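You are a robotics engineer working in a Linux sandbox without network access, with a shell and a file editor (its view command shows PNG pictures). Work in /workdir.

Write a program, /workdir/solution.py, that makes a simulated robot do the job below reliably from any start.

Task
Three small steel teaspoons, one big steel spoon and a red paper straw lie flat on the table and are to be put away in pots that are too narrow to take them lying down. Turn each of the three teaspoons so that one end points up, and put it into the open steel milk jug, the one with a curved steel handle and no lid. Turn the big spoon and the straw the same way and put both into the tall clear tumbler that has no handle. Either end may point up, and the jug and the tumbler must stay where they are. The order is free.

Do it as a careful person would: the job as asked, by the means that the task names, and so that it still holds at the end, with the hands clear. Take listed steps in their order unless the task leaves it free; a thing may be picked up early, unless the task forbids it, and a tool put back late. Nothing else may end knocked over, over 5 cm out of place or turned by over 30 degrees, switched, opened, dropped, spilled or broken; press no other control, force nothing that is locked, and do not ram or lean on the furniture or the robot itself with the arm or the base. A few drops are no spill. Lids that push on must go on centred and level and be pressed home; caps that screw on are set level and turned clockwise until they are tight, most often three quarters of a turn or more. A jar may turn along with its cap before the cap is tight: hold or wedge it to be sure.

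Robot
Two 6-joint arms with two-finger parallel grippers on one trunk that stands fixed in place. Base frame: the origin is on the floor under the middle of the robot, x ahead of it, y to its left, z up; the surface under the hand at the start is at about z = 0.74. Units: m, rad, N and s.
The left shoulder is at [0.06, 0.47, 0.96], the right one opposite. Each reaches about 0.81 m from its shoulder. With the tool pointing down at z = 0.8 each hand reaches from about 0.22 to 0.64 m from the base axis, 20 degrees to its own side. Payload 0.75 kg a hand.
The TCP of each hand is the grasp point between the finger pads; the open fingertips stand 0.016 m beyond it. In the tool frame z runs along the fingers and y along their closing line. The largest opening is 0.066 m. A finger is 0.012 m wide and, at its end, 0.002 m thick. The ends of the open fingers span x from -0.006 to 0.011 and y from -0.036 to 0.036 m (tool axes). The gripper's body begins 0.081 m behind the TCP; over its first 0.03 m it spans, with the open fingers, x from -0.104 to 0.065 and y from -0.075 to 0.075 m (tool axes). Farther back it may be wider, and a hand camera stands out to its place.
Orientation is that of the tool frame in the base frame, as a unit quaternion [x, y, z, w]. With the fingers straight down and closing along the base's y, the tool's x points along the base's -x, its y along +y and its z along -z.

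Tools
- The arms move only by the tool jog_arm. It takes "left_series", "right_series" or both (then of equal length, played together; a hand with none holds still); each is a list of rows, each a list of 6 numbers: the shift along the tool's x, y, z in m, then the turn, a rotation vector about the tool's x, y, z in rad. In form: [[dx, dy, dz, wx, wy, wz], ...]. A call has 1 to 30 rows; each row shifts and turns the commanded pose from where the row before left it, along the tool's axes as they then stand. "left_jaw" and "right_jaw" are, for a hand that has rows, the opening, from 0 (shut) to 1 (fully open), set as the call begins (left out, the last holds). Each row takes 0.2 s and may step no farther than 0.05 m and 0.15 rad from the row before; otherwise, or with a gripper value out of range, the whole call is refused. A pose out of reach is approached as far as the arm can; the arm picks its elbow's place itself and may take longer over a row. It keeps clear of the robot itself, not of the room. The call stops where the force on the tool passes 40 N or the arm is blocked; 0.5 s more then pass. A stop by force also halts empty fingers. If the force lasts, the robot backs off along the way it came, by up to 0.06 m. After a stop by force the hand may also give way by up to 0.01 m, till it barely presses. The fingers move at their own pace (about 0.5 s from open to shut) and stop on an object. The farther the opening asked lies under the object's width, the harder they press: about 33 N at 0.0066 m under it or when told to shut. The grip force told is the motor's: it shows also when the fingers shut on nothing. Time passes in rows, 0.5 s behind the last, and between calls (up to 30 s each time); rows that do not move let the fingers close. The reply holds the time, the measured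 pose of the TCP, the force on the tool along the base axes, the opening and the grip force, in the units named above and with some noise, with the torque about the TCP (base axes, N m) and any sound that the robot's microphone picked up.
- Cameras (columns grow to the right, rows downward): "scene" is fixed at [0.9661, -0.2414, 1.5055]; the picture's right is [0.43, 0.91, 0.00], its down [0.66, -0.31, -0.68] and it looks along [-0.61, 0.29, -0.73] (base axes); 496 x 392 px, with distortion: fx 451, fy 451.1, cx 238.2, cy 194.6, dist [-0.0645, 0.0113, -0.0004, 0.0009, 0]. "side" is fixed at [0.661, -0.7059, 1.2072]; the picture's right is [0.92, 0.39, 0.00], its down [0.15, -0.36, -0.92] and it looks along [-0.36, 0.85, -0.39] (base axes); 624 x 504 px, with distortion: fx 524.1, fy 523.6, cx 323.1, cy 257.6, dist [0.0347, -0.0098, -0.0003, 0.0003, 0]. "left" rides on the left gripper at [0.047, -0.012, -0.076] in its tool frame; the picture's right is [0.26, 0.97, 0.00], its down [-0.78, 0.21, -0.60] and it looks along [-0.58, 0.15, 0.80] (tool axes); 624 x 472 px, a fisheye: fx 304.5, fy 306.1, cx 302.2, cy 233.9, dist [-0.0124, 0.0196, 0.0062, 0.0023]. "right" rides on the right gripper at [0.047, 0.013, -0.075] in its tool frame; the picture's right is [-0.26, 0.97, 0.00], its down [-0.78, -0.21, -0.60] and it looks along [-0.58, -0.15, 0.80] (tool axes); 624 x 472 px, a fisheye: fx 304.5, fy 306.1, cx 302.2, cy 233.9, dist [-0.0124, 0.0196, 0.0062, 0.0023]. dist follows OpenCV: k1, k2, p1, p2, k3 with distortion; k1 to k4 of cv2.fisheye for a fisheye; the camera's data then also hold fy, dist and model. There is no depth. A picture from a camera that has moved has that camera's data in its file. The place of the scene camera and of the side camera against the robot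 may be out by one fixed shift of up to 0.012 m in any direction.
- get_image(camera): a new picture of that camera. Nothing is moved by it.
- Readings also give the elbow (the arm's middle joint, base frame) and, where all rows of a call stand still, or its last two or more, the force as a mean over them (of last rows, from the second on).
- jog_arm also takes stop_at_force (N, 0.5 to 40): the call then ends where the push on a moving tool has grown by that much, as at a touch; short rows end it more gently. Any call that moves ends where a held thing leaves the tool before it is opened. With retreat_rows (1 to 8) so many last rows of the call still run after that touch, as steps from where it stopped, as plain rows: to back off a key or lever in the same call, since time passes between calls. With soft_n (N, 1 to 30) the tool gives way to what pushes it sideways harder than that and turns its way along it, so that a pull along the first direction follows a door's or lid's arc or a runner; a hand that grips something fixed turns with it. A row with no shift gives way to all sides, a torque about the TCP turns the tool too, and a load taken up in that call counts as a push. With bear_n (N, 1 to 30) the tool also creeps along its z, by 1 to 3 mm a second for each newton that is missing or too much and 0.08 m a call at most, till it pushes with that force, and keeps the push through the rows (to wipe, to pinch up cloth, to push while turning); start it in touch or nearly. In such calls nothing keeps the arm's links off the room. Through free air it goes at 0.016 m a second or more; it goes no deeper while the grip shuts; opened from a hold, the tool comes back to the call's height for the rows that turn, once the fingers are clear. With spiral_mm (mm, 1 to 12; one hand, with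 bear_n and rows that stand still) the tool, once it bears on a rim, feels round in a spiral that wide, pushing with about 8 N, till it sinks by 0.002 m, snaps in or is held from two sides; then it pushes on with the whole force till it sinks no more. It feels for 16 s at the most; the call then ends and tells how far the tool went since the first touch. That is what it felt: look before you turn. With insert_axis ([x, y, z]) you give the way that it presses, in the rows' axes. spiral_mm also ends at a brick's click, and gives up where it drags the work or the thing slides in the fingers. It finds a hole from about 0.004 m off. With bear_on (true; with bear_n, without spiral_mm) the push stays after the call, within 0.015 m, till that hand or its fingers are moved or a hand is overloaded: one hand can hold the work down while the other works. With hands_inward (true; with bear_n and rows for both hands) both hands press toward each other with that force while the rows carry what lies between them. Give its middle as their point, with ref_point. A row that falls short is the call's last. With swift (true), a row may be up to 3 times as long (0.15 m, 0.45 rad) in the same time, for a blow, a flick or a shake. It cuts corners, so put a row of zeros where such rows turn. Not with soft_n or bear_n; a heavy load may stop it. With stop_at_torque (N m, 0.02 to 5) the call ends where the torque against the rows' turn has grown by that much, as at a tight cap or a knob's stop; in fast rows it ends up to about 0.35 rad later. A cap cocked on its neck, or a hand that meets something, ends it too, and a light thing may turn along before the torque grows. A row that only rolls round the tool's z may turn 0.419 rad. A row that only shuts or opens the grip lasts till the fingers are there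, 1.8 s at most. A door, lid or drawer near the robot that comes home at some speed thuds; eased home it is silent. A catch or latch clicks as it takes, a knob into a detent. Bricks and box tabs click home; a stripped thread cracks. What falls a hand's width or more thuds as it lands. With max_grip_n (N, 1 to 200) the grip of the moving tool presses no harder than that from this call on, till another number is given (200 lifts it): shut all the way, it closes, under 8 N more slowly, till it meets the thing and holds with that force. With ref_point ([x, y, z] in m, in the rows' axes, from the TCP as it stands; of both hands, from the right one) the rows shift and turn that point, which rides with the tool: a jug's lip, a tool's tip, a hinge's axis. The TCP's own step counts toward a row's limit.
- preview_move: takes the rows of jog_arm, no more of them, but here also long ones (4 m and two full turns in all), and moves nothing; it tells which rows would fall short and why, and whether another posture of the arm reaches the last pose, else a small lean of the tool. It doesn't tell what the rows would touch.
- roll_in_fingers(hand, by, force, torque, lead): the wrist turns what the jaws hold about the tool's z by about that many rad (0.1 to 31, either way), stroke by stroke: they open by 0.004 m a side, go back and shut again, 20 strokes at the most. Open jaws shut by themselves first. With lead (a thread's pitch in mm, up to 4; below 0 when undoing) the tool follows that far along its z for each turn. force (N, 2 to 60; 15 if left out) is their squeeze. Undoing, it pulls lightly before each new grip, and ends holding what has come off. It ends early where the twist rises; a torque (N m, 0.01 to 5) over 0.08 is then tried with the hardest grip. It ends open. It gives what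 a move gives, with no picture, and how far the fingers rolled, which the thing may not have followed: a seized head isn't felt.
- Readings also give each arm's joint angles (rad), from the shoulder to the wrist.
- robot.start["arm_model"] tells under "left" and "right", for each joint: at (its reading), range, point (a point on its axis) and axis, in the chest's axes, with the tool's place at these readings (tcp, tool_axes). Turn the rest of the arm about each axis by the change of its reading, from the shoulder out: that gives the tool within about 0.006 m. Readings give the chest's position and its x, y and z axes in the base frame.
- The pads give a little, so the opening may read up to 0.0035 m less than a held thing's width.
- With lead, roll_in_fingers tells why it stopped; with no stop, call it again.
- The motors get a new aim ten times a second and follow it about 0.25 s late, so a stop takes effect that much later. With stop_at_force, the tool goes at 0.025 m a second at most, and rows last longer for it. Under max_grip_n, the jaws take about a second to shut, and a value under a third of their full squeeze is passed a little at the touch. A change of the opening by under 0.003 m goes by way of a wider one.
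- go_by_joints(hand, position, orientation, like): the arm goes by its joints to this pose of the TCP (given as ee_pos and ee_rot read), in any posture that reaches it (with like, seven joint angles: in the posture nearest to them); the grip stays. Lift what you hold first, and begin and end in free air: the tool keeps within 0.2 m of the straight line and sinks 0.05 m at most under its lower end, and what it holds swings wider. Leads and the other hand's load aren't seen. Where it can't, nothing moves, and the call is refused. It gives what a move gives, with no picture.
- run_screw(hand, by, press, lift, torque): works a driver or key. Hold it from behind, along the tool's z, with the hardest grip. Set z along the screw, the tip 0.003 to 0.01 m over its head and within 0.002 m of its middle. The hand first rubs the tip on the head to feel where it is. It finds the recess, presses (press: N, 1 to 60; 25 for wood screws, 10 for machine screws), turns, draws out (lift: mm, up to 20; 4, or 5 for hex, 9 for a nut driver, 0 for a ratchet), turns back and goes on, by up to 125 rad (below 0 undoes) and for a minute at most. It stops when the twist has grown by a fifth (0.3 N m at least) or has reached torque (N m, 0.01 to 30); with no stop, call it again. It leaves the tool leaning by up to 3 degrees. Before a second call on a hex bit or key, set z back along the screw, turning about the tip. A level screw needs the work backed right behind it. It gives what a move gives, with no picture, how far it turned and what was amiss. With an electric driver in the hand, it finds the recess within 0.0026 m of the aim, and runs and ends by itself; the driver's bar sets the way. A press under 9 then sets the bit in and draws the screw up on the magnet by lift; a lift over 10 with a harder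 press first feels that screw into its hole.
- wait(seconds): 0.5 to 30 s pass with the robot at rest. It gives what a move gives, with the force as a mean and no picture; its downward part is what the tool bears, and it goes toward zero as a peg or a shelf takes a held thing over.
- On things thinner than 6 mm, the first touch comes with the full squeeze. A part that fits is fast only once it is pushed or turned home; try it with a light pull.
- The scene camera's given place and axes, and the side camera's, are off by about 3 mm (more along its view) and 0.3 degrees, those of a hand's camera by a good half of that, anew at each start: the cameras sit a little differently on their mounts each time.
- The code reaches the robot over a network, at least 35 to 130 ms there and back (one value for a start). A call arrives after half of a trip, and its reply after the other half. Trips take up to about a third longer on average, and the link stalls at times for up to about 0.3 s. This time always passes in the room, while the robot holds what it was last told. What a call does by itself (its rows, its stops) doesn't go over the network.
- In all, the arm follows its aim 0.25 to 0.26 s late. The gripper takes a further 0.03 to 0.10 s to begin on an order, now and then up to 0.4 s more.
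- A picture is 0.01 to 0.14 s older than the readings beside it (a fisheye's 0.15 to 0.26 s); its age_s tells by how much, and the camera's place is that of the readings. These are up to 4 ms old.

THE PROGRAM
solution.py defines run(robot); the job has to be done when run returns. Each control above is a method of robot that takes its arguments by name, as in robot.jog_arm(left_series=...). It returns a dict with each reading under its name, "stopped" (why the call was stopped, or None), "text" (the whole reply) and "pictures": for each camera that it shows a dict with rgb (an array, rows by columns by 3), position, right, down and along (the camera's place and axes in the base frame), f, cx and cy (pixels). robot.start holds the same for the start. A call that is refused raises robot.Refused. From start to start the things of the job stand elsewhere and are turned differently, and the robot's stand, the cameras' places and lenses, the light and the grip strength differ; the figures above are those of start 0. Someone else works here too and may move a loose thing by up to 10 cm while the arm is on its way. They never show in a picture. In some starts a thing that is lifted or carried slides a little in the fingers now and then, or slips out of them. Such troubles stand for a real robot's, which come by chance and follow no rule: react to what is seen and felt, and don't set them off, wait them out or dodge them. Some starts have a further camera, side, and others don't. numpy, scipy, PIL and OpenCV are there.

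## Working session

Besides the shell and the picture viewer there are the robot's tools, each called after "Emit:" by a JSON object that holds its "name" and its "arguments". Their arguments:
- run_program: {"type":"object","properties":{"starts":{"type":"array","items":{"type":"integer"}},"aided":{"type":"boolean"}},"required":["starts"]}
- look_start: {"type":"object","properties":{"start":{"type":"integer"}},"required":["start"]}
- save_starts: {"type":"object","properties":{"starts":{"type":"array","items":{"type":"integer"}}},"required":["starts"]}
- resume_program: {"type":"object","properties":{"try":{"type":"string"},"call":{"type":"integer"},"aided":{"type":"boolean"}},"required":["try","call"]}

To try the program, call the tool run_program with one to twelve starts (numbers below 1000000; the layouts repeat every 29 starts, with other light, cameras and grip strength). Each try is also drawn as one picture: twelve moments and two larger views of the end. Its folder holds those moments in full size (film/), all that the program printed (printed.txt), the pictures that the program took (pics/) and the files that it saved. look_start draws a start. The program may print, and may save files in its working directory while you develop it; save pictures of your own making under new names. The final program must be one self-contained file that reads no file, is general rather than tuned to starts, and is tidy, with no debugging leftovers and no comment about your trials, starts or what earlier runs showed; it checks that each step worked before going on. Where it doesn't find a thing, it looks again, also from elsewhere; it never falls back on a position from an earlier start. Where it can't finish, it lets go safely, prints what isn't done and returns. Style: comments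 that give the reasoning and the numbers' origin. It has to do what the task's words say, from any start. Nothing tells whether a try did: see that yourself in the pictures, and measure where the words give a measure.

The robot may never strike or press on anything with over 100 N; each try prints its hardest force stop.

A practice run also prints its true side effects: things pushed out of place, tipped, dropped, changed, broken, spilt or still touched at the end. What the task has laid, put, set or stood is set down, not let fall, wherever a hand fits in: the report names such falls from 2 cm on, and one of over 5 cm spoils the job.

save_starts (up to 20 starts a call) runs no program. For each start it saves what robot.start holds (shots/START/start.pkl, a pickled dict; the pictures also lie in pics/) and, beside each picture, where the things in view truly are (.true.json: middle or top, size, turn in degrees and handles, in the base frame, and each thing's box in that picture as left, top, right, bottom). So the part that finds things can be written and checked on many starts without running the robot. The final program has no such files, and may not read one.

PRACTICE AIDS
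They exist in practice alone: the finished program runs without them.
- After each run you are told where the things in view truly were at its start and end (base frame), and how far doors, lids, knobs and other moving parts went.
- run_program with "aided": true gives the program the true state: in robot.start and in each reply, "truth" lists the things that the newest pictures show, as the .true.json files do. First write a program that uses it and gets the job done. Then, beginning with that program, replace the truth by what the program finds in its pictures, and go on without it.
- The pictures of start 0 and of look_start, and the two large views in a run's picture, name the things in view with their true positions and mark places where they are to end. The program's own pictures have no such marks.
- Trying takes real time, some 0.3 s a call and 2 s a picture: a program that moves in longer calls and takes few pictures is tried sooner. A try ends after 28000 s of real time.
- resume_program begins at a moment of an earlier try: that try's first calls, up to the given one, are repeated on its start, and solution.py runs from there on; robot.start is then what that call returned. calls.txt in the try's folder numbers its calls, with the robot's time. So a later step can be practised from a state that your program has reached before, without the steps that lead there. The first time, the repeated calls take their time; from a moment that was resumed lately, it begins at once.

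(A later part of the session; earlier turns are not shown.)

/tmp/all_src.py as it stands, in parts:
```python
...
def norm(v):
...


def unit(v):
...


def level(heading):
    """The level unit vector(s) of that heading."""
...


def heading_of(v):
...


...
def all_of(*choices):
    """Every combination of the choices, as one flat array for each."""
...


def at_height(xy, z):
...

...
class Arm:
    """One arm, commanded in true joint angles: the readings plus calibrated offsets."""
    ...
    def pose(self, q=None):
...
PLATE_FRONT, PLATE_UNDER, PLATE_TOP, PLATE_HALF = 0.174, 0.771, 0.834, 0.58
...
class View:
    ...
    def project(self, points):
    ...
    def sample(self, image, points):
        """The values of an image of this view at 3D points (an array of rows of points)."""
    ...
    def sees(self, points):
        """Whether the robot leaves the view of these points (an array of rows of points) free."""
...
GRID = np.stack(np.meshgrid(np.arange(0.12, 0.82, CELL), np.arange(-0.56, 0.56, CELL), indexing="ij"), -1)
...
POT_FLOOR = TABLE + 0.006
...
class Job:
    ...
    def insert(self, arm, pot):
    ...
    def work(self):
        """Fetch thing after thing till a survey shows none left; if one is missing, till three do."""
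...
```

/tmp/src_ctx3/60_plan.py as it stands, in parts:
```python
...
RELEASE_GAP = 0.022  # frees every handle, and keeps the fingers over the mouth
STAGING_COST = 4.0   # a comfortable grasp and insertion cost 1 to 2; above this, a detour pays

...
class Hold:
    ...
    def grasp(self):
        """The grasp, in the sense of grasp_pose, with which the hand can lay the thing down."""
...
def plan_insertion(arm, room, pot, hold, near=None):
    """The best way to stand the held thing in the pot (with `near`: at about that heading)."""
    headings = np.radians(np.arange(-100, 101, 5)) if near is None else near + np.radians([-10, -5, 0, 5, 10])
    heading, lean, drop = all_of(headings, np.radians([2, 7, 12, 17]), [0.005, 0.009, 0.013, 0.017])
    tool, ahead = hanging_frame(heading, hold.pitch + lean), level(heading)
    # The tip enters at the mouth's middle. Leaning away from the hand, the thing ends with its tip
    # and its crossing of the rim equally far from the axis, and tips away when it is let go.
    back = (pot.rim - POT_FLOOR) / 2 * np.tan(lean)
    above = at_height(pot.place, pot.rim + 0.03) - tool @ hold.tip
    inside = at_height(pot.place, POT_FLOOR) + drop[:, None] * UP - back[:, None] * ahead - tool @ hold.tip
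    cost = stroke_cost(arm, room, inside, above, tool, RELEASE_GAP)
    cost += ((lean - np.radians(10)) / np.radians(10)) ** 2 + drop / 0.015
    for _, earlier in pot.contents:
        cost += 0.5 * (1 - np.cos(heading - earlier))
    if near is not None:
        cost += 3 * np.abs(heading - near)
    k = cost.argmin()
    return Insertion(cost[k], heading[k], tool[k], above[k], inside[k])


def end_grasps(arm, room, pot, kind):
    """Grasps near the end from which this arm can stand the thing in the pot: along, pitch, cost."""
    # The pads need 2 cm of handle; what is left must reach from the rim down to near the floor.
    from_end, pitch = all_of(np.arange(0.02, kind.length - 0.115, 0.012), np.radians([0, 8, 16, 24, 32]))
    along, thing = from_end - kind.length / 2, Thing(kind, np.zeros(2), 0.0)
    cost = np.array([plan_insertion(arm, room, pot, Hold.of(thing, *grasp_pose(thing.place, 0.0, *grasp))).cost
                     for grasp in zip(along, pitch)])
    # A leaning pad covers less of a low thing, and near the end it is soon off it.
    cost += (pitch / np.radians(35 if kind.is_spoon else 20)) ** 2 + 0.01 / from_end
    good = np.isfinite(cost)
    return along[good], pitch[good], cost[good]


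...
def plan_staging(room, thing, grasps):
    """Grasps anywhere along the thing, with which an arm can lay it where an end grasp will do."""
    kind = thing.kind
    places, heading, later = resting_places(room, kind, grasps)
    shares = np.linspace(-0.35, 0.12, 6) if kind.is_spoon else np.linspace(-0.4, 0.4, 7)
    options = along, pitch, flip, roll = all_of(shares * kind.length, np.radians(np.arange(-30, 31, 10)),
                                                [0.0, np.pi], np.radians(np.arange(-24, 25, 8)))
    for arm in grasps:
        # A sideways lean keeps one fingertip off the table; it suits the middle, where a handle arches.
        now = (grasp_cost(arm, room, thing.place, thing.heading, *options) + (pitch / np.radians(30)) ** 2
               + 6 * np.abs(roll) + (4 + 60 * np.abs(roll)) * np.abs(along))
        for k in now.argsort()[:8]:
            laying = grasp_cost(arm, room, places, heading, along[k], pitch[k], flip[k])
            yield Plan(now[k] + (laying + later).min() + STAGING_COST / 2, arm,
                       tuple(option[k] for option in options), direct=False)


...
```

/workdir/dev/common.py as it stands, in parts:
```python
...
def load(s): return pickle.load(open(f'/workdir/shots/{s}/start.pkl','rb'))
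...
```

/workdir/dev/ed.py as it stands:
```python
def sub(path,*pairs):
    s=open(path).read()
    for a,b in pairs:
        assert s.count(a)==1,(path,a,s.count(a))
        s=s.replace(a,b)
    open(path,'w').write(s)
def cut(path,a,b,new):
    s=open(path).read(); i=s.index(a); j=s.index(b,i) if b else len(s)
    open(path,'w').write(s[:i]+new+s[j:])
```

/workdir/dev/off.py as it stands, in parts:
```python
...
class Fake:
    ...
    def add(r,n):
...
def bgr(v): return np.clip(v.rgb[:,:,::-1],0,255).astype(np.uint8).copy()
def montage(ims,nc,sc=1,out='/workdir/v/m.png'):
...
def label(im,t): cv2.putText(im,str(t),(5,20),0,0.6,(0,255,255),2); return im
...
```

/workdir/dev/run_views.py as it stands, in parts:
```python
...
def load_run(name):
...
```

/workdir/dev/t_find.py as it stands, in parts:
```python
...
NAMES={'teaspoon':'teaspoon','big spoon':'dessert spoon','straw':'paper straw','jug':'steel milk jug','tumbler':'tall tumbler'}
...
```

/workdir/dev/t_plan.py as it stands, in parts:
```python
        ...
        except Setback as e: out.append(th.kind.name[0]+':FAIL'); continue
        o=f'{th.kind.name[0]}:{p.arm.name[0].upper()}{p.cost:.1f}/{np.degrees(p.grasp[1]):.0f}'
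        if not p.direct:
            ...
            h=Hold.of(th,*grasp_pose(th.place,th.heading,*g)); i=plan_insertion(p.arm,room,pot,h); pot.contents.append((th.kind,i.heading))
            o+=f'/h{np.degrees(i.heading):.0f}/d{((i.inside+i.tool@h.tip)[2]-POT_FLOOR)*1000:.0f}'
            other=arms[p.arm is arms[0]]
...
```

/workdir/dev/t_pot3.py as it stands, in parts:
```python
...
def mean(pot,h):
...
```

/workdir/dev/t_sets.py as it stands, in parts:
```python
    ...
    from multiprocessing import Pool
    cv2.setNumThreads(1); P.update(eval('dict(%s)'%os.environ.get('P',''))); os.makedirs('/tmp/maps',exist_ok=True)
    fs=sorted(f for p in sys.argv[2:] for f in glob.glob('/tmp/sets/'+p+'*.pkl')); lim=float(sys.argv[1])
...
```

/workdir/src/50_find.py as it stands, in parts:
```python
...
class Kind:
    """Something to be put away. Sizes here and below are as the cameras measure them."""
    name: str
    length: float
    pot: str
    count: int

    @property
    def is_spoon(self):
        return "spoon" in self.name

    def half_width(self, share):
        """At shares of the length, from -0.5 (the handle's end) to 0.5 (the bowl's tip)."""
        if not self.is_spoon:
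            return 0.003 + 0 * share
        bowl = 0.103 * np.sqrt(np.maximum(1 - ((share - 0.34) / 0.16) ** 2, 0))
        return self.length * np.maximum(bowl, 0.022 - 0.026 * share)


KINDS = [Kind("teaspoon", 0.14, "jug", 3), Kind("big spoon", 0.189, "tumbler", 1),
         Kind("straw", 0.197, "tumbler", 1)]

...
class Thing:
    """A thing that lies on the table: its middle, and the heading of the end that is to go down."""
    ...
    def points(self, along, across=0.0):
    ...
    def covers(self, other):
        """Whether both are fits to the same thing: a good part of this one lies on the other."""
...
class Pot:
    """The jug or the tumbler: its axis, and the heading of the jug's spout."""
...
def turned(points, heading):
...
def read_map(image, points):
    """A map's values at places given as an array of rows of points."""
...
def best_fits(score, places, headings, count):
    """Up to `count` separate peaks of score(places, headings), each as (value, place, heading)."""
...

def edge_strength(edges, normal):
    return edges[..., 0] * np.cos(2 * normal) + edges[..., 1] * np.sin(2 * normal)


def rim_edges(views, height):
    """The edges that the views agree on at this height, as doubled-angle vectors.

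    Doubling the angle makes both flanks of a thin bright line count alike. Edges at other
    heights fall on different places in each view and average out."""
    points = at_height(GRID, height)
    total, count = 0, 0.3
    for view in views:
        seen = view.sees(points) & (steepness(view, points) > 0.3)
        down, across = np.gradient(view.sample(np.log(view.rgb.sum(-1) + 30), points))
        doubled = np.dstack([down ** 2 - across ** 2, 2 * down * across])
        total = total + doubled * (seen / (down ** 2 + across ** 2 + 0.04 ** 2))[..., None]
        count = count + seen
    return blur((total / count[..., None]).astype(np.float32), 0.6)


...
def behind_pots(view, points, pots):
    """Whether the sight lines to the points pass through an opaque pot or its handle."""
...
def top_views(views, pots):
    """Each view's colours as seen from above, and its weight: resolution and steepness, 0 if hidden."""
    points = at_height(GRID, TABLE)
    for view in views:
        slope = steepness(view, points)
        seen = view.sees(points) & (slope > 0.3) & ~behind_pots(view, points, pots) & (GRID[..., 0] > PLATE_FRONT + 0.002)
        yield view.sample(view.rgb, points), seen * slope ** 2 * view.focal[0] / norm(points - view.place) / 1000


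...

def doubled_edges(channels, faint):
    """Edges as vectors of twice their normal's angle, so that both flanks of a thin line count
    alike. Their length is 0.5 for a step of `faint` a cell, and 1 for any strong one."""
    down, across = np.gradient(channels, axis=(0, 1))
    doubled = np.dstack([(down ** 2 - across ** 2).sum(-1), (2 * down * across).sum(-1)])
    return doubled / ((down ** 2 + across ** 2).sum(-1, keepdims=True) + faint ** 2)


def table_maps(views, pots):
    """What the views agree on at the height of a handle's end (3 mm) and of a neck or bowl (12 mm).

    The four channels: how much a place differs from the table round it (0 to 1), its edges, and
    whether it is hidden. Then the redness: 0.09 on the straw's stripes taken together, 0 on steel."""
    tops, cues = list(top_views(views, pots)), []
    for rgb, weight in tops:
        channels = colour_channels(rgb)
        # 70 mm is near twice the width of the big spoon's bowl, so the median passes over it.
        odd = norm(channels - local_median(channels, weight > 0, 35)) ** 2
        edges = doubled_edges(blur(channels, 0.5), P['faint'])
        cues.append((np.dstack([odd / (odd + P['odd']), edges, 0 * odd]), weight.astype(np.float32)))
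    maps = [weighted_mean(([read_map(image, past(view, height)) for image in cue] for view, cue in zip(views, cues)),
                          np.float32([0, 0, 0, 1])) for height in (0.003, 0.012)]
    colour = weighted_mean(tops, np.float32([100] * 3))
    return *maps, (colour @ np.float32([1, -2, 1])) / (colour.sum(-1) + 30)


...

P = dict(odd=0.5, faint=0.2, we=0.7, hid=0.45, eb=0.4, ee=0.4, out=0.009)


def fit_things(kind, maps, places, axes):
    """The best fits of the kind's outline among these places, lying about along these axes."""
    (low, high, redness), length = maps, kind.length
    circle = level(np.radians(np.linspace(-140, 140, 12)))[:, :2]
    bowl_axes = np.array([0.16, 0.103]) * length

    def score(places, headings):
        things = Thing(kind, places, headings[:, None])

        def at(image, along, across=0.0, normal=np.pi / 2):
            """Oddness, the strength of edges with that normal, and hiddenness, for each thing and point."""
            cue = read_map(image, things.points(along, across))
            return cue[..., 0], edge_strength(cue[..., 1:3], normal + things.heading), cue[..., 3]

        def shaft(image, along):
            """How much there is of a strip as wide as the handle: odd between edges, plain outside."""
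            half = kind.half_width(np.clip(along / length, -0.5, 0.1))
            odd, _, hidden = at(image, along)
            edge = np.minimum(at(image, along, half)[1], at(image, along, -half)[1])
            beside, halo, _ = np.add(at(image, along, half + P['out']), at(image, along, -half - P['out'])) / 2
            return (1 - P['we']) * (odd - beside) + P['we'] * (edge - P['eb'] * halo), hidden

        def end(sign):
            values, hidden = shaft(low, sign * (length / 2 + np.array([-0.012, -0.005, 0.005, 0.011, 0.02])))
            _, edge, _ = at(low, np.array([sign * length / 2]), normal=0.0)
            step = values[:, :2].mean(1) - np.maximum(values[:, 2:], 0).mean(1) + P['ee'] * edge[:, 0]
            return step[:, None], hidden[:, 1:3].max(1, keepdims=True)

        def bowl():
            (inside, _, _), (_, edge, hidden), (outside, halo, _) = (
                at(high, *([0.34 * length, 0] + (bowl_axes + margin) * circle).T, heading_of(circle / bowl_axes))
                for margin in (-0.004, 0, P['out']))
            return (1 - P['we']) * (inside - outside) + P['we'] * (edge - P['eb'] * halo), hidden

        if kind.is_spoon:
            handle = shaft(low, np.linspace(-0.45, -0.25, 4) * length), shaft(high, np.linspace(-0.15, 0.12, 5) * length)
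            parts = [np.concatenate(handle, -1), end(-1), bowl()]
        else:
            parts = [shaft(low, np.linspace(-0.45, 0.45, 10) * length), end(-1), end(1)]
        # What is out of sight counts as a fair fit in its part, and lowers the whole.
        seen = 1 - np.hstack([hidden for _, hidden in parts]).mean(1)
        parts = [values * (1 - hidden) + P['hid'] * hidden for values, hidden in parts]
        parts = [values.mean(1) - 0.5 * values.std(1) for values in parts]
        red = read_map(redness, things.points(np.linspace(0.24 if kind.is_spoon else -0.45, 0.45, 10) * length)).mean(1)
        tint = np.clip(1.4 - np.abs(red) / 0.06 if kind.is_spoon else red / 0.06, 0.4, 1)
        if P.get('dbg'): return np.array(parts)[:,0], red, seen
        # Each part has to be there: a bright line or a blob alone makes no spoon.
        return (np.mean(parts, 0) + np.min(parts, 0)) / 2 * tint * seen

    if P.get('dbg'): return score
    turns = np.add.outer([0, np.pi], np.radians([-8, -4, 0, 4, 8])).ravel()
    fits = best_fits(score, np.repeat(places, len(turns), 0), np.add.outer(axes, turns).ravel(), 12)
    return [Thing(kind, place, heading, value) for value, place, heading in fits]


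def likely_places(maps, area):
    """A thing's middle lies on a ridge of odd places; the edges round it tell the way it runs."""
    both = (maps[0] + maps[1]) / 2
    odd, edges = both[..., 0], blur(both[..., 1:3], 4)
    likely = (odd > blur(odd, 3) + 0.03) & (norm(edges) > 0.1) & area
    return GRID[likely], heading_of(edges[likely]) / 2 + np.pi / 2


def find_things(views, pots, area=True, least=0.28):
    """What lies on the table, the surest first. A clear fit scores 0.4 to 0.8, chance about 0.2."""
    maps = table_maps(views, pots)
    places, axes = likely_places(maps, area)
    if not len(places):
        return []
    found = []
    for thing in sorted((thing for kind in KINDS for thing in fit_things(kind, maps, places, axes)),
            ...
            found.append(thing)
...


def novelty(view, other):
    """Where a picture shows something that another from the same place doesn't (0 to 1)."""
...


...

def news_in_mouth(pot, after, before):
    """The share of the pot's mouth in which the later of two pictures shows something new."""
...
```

View /workdir/v/m.png

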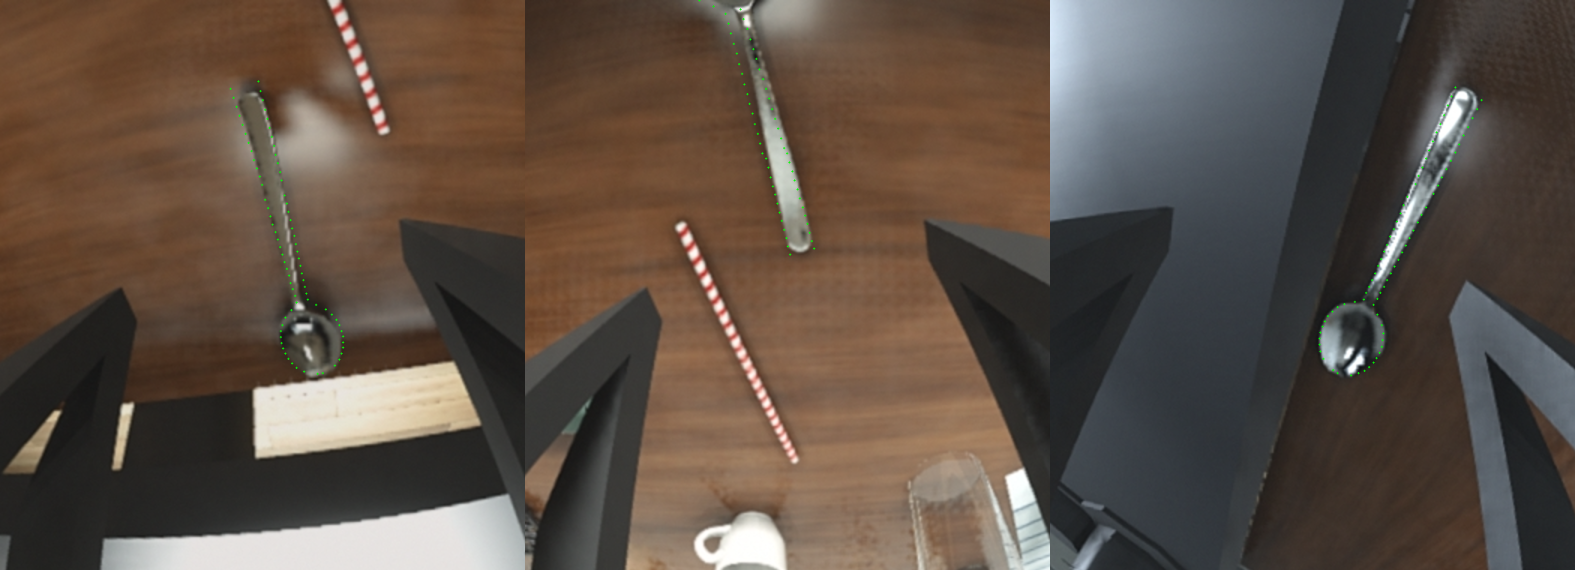

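```bash
cd /workdir; export OMP_NUM_THREADS=1; python3 - <<'E'
import sys; sys.path.insert(0,'dev')
from ed import *
p='src/50_find.py'
cut(p,'P = dict(','def likely_places(','''def fit_things(kind, maps, places, axes):
    """The best fits of the kind's outline among these places, lying about along these axes."""
    (low, high, redness), length = maps, kind.length
    circle = level(np.radians(np.linspace(-140, 140, 12)))[:, :2]
    bowl_axes = np.array([0.16, 0.103]) * length
    outside = 0.009   # this far from an outline, its blur and its shadow have ended

    def score(places, headings):
        things = Thing(kind, places, headings[:, None])

        def at(image, along, across=0.0, normal=np.pi / 2):
            """Oddness, the strength of edges with that normal, and hiddenness, for each thing and point."""
            cue = read_map(image, things.points(along, across))
            return cue[..., 0], edge_strength(cue[..., 1:3], normal + things.heading), cue[..., 3]

        def contrast(odd, edge, beyond):
            # Edges count most: they last where glare or mirrored wood wipes out the colours.
            return 0.3 * (odd - beyond[0]) + 0.7 * (edge - 0.4 * beyond[1])

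        def shaft(image, along):
            half = kind.half_width(np.clip(along / length, -0.5, 0.1))
            odd, _, hidden = at(image, along)
            edge = np.minimum(at(image, along, half)[1], at(image, along, -half)[1])
            beyond = np.add(at(image, along, half + outside), at(image, along, -half - outside)) / 2
            return contrast(odd, edge, beyond), hidden

        def end(sign):
            values, hidden = shaft(low, sign * (length / 2 + np.array([-0.012, -0.005, 0.005, 0.011, 0.02])))
            _, edge, _ = at(low, np.array([sign * length / 2]), normal=0.0)
            step = values[:, :2].mean(1) - np.maximum(values[:, 2:], 0).mean(1) + 0.4 * edge[:, 0]
            return step[:, None], hidden[:, 1:3].max(1, keepdims=True)

        def bowl():
            (odd, _, _), (_, edge, hidden), beyond = (
                at(high, *([0.34 * length, 0] + (bowl_axes + margin) * circle).T, heading_of(circle / bowl_axes))
                for margin in (-0.004, 0, outside))
            return contrast(odd, edge, beyond), hidden

        if kind.is_spoon:
            handle = shaft(low, np.linspace(-0.45, -0.25, 4) * length), shaft(high, np.linspace(-0.15, 0.12, 5) * length)
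            parts = [np.concatenate(handle, -1), end(-1), bowl()]
        else:
            parts = [shaft(low, np.linspace(-0.45, 0.45, 10) * length), end(-1), end(1)]
        # What is out of sight counts as a fair fit in its part, and lowers the whole.
        seen = 1 - np.hstack([hidden for _, hidden in parts]).mean(1)
        parts = [values * (1 - hidden) + 0.45 * hidden for values, hidden in parts]
        parts = [values.mean(1) - 0.5 * values.std(1) for values in parts]
        red = read_map(redness, things.points(np.linspace(0.24 if kind.is_spoon else -0.45, 0.45, 10) * length)).mean(1)
        tint = np.clip(1.4 - np.abs(red) / 0.06 if kind.is_spoon else red / 0.06, 0.4, 1)
        # Each part has to be there: a bright line or a blob alone makes no spoon.
        return (np.mean(parts, 0) + np.min(parts, 0)) / 2 * tint * seen

    turns = np.add.outer([0, np.pi], np.radians([-8, -4, 0, 4, 8])).ravel()
    fits = best_fits(score, np.repeat(places, len(turns), 0), np.add.outer(axes, turns).ravel(), 12)
    return [Thing(kind, place, heading, value) for value, place, heading in fits]


''')
sub(p,("P['faint']","0.15"),("P['odd']","0.5"),
('''        down, across = np.gradient(view.sample(np.log(view.rgb.sum(-1) + 30), points))
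        doubled = np.dstack([down ** 2 - across ** 2, 2 * down * across])
        total = total + doubled * (seen / (down ** 2 + across ** 2 + 0.04 ** 2))[..., None]
''','''        light = view.sample(np.log(view.rgb.sum(-1) + 30), points)
        total = total + doubled_edges(light[..., None], 0.04) * seen[..., None]
'''),
('''    """The edges that the views agree on at this height, as doubled-angle vectors.

    Doubling the angle makes both flanks of a thin bright line count alike. Edges at other
    heights fall on different places in each view and average out."""''','''    """The edges that the views agree on at this height. Those at other heights fall on different
    places in each view and average out."""'''),
('''        seen = view.sees(points) & (slope > 0.3) & ~behind_pots(view, points, pots) & (GRID[..., 0] > PLATE_FRONT + 0.002)
''','''        seen = view.sees(points) & (slope > 0.3) & ~behind_pots(view, points, pots)
        seen &= GRID[..., 0] > PLATE_FRONT + 0.002
'''))
s=open(p).read()
i=s.index('def doubled_edges('); j=s.index('def table_maps('); d=s[i:j]; s=s[:i]+s[j:]
s=s.replace('def edge_strength(',d+'def edge_strength(')
open(p,'w').write(s)
cut(p,'def find_things(','def novelty(','''def find_things(views, pots, area, kinds, least):
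    """What lies on the table, the surest first. A clear fit scores 0.4 to 0.8, chance up to 0.28."""
    maps = table_maps(views, pots)
    places, axes = likely_places(maps, area)
    if not len(places):
        return []
    found = []
    for thing in sorted((thing for kind in kinds for thing in fit_things(kind, maps, places, axes)),
                        key=lambda thing: -thing.score):
        if thing.score > least and not any(thing.covers(other) for other in found):
            found.append(thing)
    return found


''')
cut(p,'def news_in_mouth(',None,'''def sight_standing(kind, pot, view, earlier):
    """How clearly the view shows a thing that leans on the pot's rim and is in none of the earlier
    pictures from the same place (0 to 1), and toward which heading it leans."""
    news = np.min([novelty(view, other) for other in earlier], 0)
    lean, back, aside, raised = all_of(np.radians(np.arange(0, 360, 4)), np.arange(0, 0.03, 0.007),
                                       np.arange(-0.018, 0.02, 0.009), [0.0, 0.012])
    foot = at_height(pot.place + turned(np.column_stack([-back, aside]), lean), POT_FLOOR + raised[:, None])
    crossing = at_height(pot.place + (pot.radius - 0.004) * level(lean)[:, :2], pot.rim)
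    # The upper three tenths show over the rim or through the mouth.
    line = foot[:, None] + np.linspace(0.68, 0.97, 16)[:, None] * kind.length * unit(crossing - foot)[:, None]
    shown = view.sample(news, line)
    score = shown.mean(1) - 0.5 * shown.std(1)
    return float(score.max()), lean[score.argmax()]
''')
sub('dev/t_sets.py',("""f"/tmp/maps/{os.path.basename(f)}{P['odd']}_{P['faint']}\"""","""f"/tmp/maps/{os.path.basename(f)}\""""),("P.update(eval('dict(%s)'%os.environ.get('P',''))); ",""))
E
rm -rf /tmp/maps
cat > dev/t_stand.py <<'E'
import sys; sys.path.insert(0,'/workdir/dev')
from run_views import *
from t_find import NAMES
ims=[]
for name in sys.argv[1:]:
    arms,V,S=load_run(name); ev=S['ev']; calls=sorted(k for k in V if isinstance(k,int))
    for k,e in enumerate(ev):
        if e[0]!='sight_hold': continue
        kind=[x for x in KINDS if x.name==e[4]['kind']][0]; n=[c for c in calls if c<e[1]][-2:]; nxt=[c for c in calls if c>e[1]]
        if not nxt or k+1>=len(ev) or ev[k+1][0]!='Job.sight_pot': continue
        d=[x for x in ev[k+1][3] if isinstance(x,dict)][0]; pot=Pot(**d); a,b,c=V[n[0]],V[n[1]],V[nxt[0]]
        if norm(c.place-b.place)>0.004: continue
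        s,lean=sight_standing(kind,pot,c,[a,b]); s0,_=sight_standing(kind,pot,b,[a])
        T=[t for t in c.truth if t['name']==NAMES[kind.name] and norm(np.array(t['centre'][:2])-pot.place)<.1]
        print(name,e[1],kind.name,'%.2f null %.2f lean %.0f'%(s,s0,np.degrees(lean)),[(((np.array(t['centre'][:2])-pot.place)*1000).round().tolist(),t['centre'][2]) for t in T])
        u,v=c.project(at_height(pot.place,pot.rim)).astype(int); sl=np.s_[max(v-75,0):v+55,max(u-65,0):u+65]
        news=np.minimum(novelty(c,a),novelty(c,b))
        ims+=[label(cv2.resize(bgr(c)[sl],None,fx=1.5,fy=1.5),'%.2f'%s),cv2.resize((news[sl]*255).astype(np.uint8),None,fx=1.5,fy=1.5)]
montage(ims,8)
E
sed -i 's/^        s,lean=sight_standing/        POT_FLOOR=TABLE+.006; s,lean=sight_standing/' dev/t_stand.py
timeout 500 python3 dev/t_stand.py 009_start0 009_start9 009_start26 009_start11
python3 - <<'E'
import sys; sys.path.insert(0,'/workdir/dev')
from run_views import *
for name in ['009_start0','009_start9','009_start26','009_start11']:
    S=pickle.load(open(f'/workdir/runs/{name}/state.pkl','rb')); L=pickle.load(open(f'/workdir/runs/{name}/log.pkl','rb')); arms={h:Arm(Fake(L[0][2]),h) for h in('left','right')}
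    for e in S['ev']:
        if e[0]=='sight_hold':
            print(name,e[1],' '.join(str(((arms[h].pose(rd)[0]-arms[h].pose(aim)[0])*1000).round().astype(int)) for n,h,aim,rd,*_ in S['post'] if e[1]<n<=e[1]+4))
E
```

```text
009_start0 64 teaspoon 0.95 null 0.21 lean 356 [([11.0, -2.0], 0.811)]
009_start0 92 teaspoon 0.54 null 0.72 lean 256 [([0.0, -2.0], 0.809), ([9.0, -4.0], 0.811)]
009_start0 318 straw 0.99 null 0.88 lean 100 [([17.0, 9.0], 0.836)]
009_start9 63 teaspoon 0.63 null 0.36 lean 256 [([3.0, -13.0], 0.81)]
009_start9 89 teaspoon 0.45 null 0.46 lean 260 [([3.0, -12.0], 0.811), ([2.0, -17.0], 0.811)]
009_start9 158 teaspoon 0.62 null 0.41 lean 268 [([-1.0, -16.0], 0.812), ([1.0, -10.0], 0.811), ([1.0, -20.0], 0.812)]
009_start9 226 big spoon 0.98 null 0.95 lean 108 [([21.0, -4.0], 0.832)]
009_start9 252 straw 0.86 null 0.91 lean 104 [([76.0, 15.0], 0.815)]
009_start26 80 teaspoon 0.52 null 0.29 lean 276 [([7.0, -17.0], 0.811)]
009_start26 164 teaspoon 0.57 null 0.31 lean 308 [([10.0, -12.0], 0.809), ([5.0, -17.0], 0.811)]
009_start26 190 teaspoon 0.68 null 0.37 lean 300 [([16.0, -13.0], 0.809), ([-10.0, 18.0], 0.813), ([6.0, -20.0], 0.811)]
009_start26 264 straw 0.99 null 0.98 lean 140 [([10.0, 20.0], 0.836)]
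009_start11 63 teaspoon 0.50 null 0.34 lean 296 [([17.0, -3.0], 0.811)]
009_start11 89 teaspoon 0.29 null 0.39 lean 328 [([13.0, -5.0], 0.81), ([18.0, -2.0], 0.811)]
009_start11 262 straw 0.99 null 0.98 lean 84 [([25.0, 7.0], 0.836)]
009_start0 64 [-1  0  7] [0 0 7] [-2 -1  0] [ 0  2 -2]
009_start0 92 [-2  0  6] [-1 -3  6] [1 2 1] [-1 -1  0]
009_start0 137 [0 1 6] [1 1 5] [1 0 1] [0 0 0]
009_start0 318 [0 0 7] [ 2 -2  9] [-4  1  1] [ 2 -3 -1]
009_start9 63 [2 0 4] [1 1 4] [-1 -1  0] [-1  1 -4]
009_start9 89 [-1  0  1] [-1  0  4] [ 1 -1  1] [-1  1 -3]
009_start9 158 [-1  0  4] [-2 -1  3] [ 2  3 -1] [-1 -3  0]
009_start9 226 [-2 -1  4] [-2  2  5] [ 1 -2 -3] [-2  1 -2]
009_start9 252 [-3  1  3] [-2  0  3] [ 2  1 23] [ 3  1 15]
009_start26 80 [0 0 6] [-1  1  5] [0 0 0] [0 1 1]
009_start26 164 [-2  0  5] [-1  0  4] [ 0 -1  0] [0 0 0]
009_start26 190 [0 0 4] [0 0 3] [ 2 -2 15] [ 6 -5 40]
009_start26 264 [ 4 -2  1] [ 2 -2  4] [1 0 1] [ 1 -2 -1]
009_start11 63 [1 1 4] [ 0 -1  3] [0 1 0] [ 0  0 -1]
009_start11 89 [0 1 1] [-1  0  3] [-1 -1  1] [ 0  1 -1]
009_start11 262 [-1 -1 -3] [0 0 4] [-1  0 -3] [1 0 1]
```

View /workdir/v/m.png

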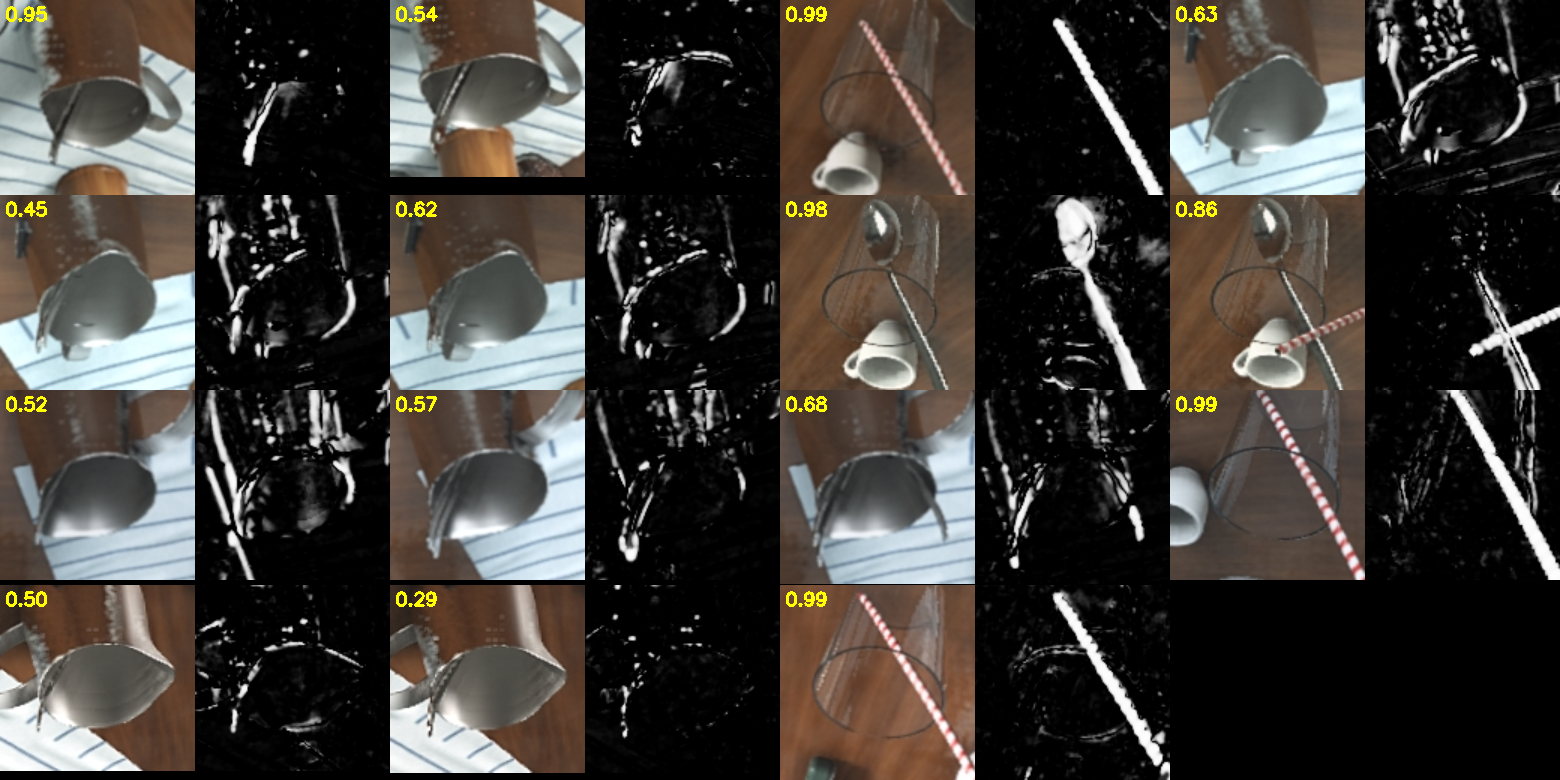

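```bash
cd /workdir; export OMP_NUM_THREADS=1; python3 - <<'E'
import sys; sys.path.insert(0,'dev')
from ed import *
p='src/50_find.py'
cut(p,'def sight_standing(',None,'''def sight_standing(kind, pot, view, before):
    """How clearly the view shows a thing that stands in a clear pot and wasn't in the picture
    before (0 to 1), and toward which heading it leans."""
    lean, back, aside = all_of(np.radians(np.arange(0, 360, 3)), [0.01, 0.016, 0.022, 0.028], [-0.008, 0.0, 0.008])
    foot = at_height(pot.place + turned(np.column_stack([-back, aside]), lean), POT_FLOOR + 0.003)
    crossing = at_height(pot.place + (pot.radius - 0.004) * level(lean)[:, :2], pot.rim)
    line = foot[:, None] + np.linspace(0.05, 0.97, 40)[:, None] * kind.length * unit(crossing - foot)[:, None]
    shown = view.sample(novelty(view, before), line).mean(1)
    # Seen from one place, many leans look alike; their middle is the best guess.
    return float(shown.max()), heading_of(level(lean[shown > shown.max() - 0.03]).sum(0))
''')
sub('dev/t_stand.py',("s,lean=sight_standing(kind,pot,c,[a,b]); s0,_=sight_standing(kind,pot,b,[a])","s,lean=sight_standing(kind,pot,c,b); s0,_=sight_standing(kind,pot,b,a)"),("        if not nxt","        if kind.pot=='jug' or not nxt"))
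E
timeout 500 python3 dev/t_stand.py 009_start0 009_start9 009_start26 009_start11; grep -h plan_insertion runs/009_start{0,9,26,11}/out.txt | awk '{print $1,$6}' | tr '\n' ' '
```

```text
009_start0 318 straw 0.98 null 0.30 lean 58 [([17.0, 9.0], 0.836)]
009_start9 226 big spoon 0.93 null 0.29 lean 16 [([21.0, -4.0], 0.832)]
009_start9 252 straw 0.59 null 0.37 lean 6 [([76.0, 15.0], 0.815)]
009_start26 264 straw 0.99 null 0.35 lean 100 [([10.0, 20.0], 0.836)]
009_start11 262 straw 0.99 null 0.38 lean 75 [([25.0, 7.0], 0.836)]
56 h-10 64 h-10 84 h-10 92 h-10 130 h-10 137 h-10 311 h20 318 h20 500 h20 56 h-75 63 h-75 82 h-75 89 h-75 151 h-70 158 h-70 219 h10 226 h10 245 h10 252 h10 72 h-70 80 h-70 100 h-70 157 h-70 164 h-70 183 h-70 190 h-70 257 h65 264 h65 56 h-10 63 h-10 82 h-10 89 h-10 255 h15 262 h15 
```

```bash
cd /workdir; export OMP_NUM_THREADS=1; python3 - <<'E'
import sys; sys.path.insert(0,'dev')
from ed import *
p='src/50_find.py'
sub(p,('''before (0 to 1), and toward which heading it leans."""''','''before: the share of its length, 0.9 or more if it is there, 0.4 by chance."""'''),
('''    shown = view.sample(novelty(view, before), line).mean(1)
    # Seen from one place, many leans look alike; their middle is the best guess.
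    return float(shown.max()), heading_of(level(lean[shown > shown.max() - 0.03]).sum(0))
''','''    return view.sample(novelty(view, before), line).mean(1).max()
'''),
('''KINDS = [Kind("teaspoon", 0.14, "jug", 3), Kind("big spoon", 0.189, "tumbler", 1),
         Kind("straw", 0.197, "tumbler", 1)]''','''# In the order of the work. The teaspoons go first, while nothing tall is in the hands' way. The straw
# has to reach the tumbler's floor to stay in, so it goes before the spoon's bowl lies there.
KINDS = [Kind("teaspoon", 0.14, "jug", 3), Kind("straw", 0.197, "tumbler", 1),
         Kind("big spoon", 0.189, "tumbler", 1)]'''),
('''    def half_width(self''','''    @property
    def safe_depth(self):
        """With its tip this far under a rim, its centre of mass is inside and it can't topple out."""
        return self.length * (0.39 if self.is_spoon else 0.47)

    def half_width(self'''))
p='src/60_plan.py'
sub(p,('''    heading, lean, drop = all_of(headings, np.radians([2, 7, 12, 17]), [0.005, 0.009, 0.013, 0.017])
''','''    # The fingers don't fit into a pot, so a short thing has to slide the last of the way by itself.
    drops = np.arange(0.003, min(0.032, pot.rim - POT_FLOOR - hold.kind.safe_depth), 0.004)
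    heading, lean, drop = all_of(headings, np.radians([7, 12, 17]), drops)
'''),
('''+ drop / 0.015
''','''+ drop / 0.025
'''),
('''    # The pads need 2 cm of handle; what is left must reach from the rim down to near the floor.
    from_end, pitch = all_of(np.arange(0.02, kind.length - 0.115, 0.012), np.radians([0, 8, 16, 24, 32]))
    along, thing = from_end - kind.length / 2, Thing(kind, np.zeros(2), 0.0)
''','''    # A spoon's handle lies flat on the table near its end, where the pads would only nip it. From a
    # third of its length on it is 5 mm up, rising at 11 degrees, and near the centre of mass.
    shares, best_pitch = ([0.33, 0.37, 0.41], 11) if kind.is_spoon else ([0.14, 0.2, 0.26, 0.32, 0.38], 0)
    share, pitch = all_of(shares, np.radians([0, 6, 12, 18, 26]))
    along, thing = (share - 0.5) * kind.length, Thing(kind, np.zeros(2), 0.0)
'''),
('''    # A leaning pad covers less of a low thing, and near the end it is soon off it.
    cost += (pitch / np.radians(35 if kind.is_spoon else 20)) ** 2 + 0.01 / from_end
''','''    # A pad that is askew to a low thing covers less of it, and near the end it is soon off it.
    cost += ((np.degrees(pitch) - best_pitch) / 18) ** 2 + 0.06 / share
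'''),
('''    shares = np.linspace(-0.35, 0.12, 6) if kind.is_spoon else np.linspace(-0.4, 0.4, 7)
    options = along, pitch, flip, roll = all_of(shares * kind.length, np.radians(np.arange(-30, 31, 10)),
                                                [0.0, np.pi], np.radians(np.arange(-24, 25, 8)))
''','''    shares = np.linspace(-0.13, 0.11, 5) if kind.is_spoon else np.linspace(-0.36, 0.36, 7)
    options = along, pitch, flip, roll = all_of(shares * kind.length, np.radians(np.arange(-30, 31, 10)),
                                                [0.0, np.pi], np.radians(np.arange(-32, 33, 8)))
'''),
('''(4 + 60 * np.abs(roll)) * np.abs(along))''','''(4 + 120 * np.abs(roll)) * np.abs(along))'''),
('STAGING_COST = 4.0   # a comfortable grasp and insertion cost 1 to 2;','STAGING_COST = 4.6   # a comfortable grasp and insertion cost 1 to 3;'))
sub('dev/t_plan.py',("o=f'{th.kind.name[0]}:{p.arm.name[0].upper()}{p.cost:.1f}/{np.degrees(p.grasp[1]):.0f}'","o=f'{th.kind.name[0]}:{p.arm.name[0].upper()}{p.cost:.1f}/{p.grasp[0]/th.kind.length+.5:.2f}/{np.degrees(p.grasp[1]):.0f}'"),("o+=f'/h{np.degrees(i.heading):.0f}/d","o+=f'/d"))
E
(timeout 550 python3 dev/t_plan.py $(seq 0 14) > /tmp/a &  timeout 550 python3 dev/t_plan.py $(seq 15 28) > /tmp/b; wait); cat /tmp/a /tmp/b
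```

```text
0 t:R4.9/0.55/-10/r0> t:L2.1/0.33/12/d31 t:L2.0/0.33/12/d31 t:L2.0/0.33/12/d31 s:R0.8/0.20/0/d3 b:R1.2/0.33/12/d7 7s
1 t:R2.0/0.33/12/d31 t:L3.3/0.33/6/d31 t:L2.8/0.33/12/d31 s:R0.7/0.26/0/d3 b:R1.8/0.41/6/d27 7s
2 t:L4.2/0.33/6/d31 t:L2.0/0.33/12/d31 t:L2.1/0.33/12/d31 s:R0.8/0.20/0/d3 b:R1.1/0.33/12/d11 5s
3 t:L2.0/0.33/12/d31 t:L2.0/0.33/12/d31 t:L4.3/0.49/0/r0> t:L1.9/0.33/12/d31 s:R0.5/0.20/0/d3 b:R0.8/0.33/12/d7 9s
4 t:R2.1/0.33/12/d31 t:L2.4/0.33/18/d31 t:L2.3/0.33/18/d31 s:R0.5/0.80/0/d3 b:R0.8/0.33/12/d7 9s
5 t:L2.7/0.33/12/d31 t:L4.4/0.55/0/r0> t:L2.0/0.33/12/d31 t:L4.6/0.61/-10/r0> t:L2.0/0.33/12/d31 s:R0.8/0.80/0/d3 b:R0.9/0.33/12/d7 15s
6 t:L2.1/0.33/12/d31 t:L2.0/0.33/12/d31 t:L2.0/0.33/12/d31 s:R0.7/0.80/0/d3 b:R1.1/0.33/12/d11 6s
7 t:L2.0/0.33/12/d31 t:L4.0/0.33/6/d31 t:L2.0/0.33/12/d31 s:R0.5/0.80/0/d3 b:R1.2/0.33/6/d11 9s
8 t:L2.0/0.33/12/d31 t:L1.9/0.33/12/d31 t:L2.0/0.33/12/d31 s:R0.9/0.20/0/d3 b:R2.9/0.33/0/d19 7s
9 t:R2.0/0.33/12/d31 t:L2.6/0.33/18/d27 t:L2.9/0.33/12/d31 s:R0.5/0.80/0/d3 b:R2.4/0.41/0/d31 9s
10 t:R2.1/0.33/12/d31 t:L2.9/0.33/12/d31 t:L2.8/0.33/12/d31 s:R1.0/0.20/0/d3 b:R1.4/0.33/12/d7 9s
11 t:L2.0/0.33/12/d31 t:L2.3/0.33/12/d31 t:L2.3/0.33/12/d31 s:R0.5/0.80/0/d3 b:R3.3/0.55/-10/r0> b:R0.8/0.33/12/d7 16s
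12 t:L3.4/0.33/6/d31 t:L2.0/0.33/12/d31 t:L3.2/0.33/26/d31 s:R0.7/0.20/0/d3 b:R1.0/0.33/12/d7 8s
13 t:L4.6/0.49/-10/r0> t:L2.0/0.33/12/d31 t:L3.1/0.33/12/d31 t:L2.1/0.33/12/d31 s:R0.5/0.80/0/d3 b:R0.9/0.33/12/d7 12s
14 t:L2.0/0.33/12/d31 t:L1.9/0.33/12/d31 t:L2.0/0.33/12/d31 s:R0.6/0.80/0/d3 b:R0.8/0.33/12/d7 9s
15 t:L2.0/0.33/12/d31 t:L2.0/0.33/12/d31 t:L1.9/0.33/12/d31 s:R0.6/0.80/0/d3 b:R1.7/0.33/6/d11 6s
16 t:L2.4/0.33/18/d31 t:L2.0/0.33/12/d31 t:L5.5/0.61/-20/r0> t:L2.0/0.33/12/d31 s:R0.5/0.20/0/d3 b:R0.9/0.33/12/d7 10s
17 t:R2.0/0.33/12/d31 t:R2.5/0.33/12/d31 t:L3.3/0.33/12/d27 s:R0.5/0.80/0/d3 b:R1.9/0.41/6/d27 7s
18 t:R3.1/0.33/6/d31 t:L3.0/0.33/12/d31 t:L3.9/0.33/6/d31 s:R1.0/0.20/0/d3 b:R3.2/0.49/0/r0> b:R0.8/0.33/12/d7 10s
19 t:R2.1/0.33/12/d31 t:L5.0/0.61/20/r0> t:R2.1/0.33/12/d31 t:L3.4/0.33/12/d31 s:R0.6/0.80/0/d3 b:R0.9/0.33/12/d7 10s
20 t:R3.3/0.33/12/d31 t:L2.8/0.33/12/d27 t:L3.2/0.33/12/d27 s:R1.0/0.80/0/d3 b:R1.4/0.33/12/d7 6s
21 t:L2.4/0.33/12/d31 t:L1.9/0.33/12/d31 t:L2.3/0.33/12/d31 s:R0.6/0.80/0/d3 b:R2.2/0.41/6/d27 8s
22 t:L4.6/0.55/-10/r0> t:L2.0/0.33/12/d31 t:L3.0/0.33/6/d31 t:L2.0/0.33/12/d31 s:R0.6/0.20/0/d3 b:R0.8/0.33/12/d7 11s
23 t:L2.0/0.33/12/d31 t:L2.0/0.33/12/d31 t:L4.4/0.49/-10/r0> t:L1.9/0.33/12/d31 s:R0.7/0.26/0/d3 b:R1.2/0.33/6/d11 13s
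24 t:R2.2/0.33/12/d31 t:R2.2/0.33/12/d31 t:L2.7/0.33/12/d31 s:R0.6/0.20/0/d3 b:R1.4/0.33/6/d11 8s
25 t:L2.0/0.33/12/d31 t:L2.0/0.33/12/d31 t:L3.2/0.33/6/d31 s:R0.7/0.80/0/d3 b:R1.3/0.33/12/d11 8s
26 t:L1.9/0.33/12/d31 t:L1.9/0.33/12/d31 t:L4.3/0.33/0/d31 s:R0.6/0.80/0/d3 b:R7.3/0.49/10/r32> b:R0.9/0.33/12/d7 11s
27 t:L4.6/0.33/0/d31 t:L2.1/0.33/12/d31 t:L2.2/0.33/12/d31 s:R0.5/0.80/0/d3 b:R6.3/0.49/-10/r24> b:R0.8/0.33/12/d7 12s
28 t:L2.2/0.33/12/d31 t:L4.5/0.43/-10/r0> t:L1.9/0.33/12/d31 t:L2.0/0.33/12/d31 s:R0.8/0.20/0/d3 b:R1.2/0.33/12/d11 14s
```

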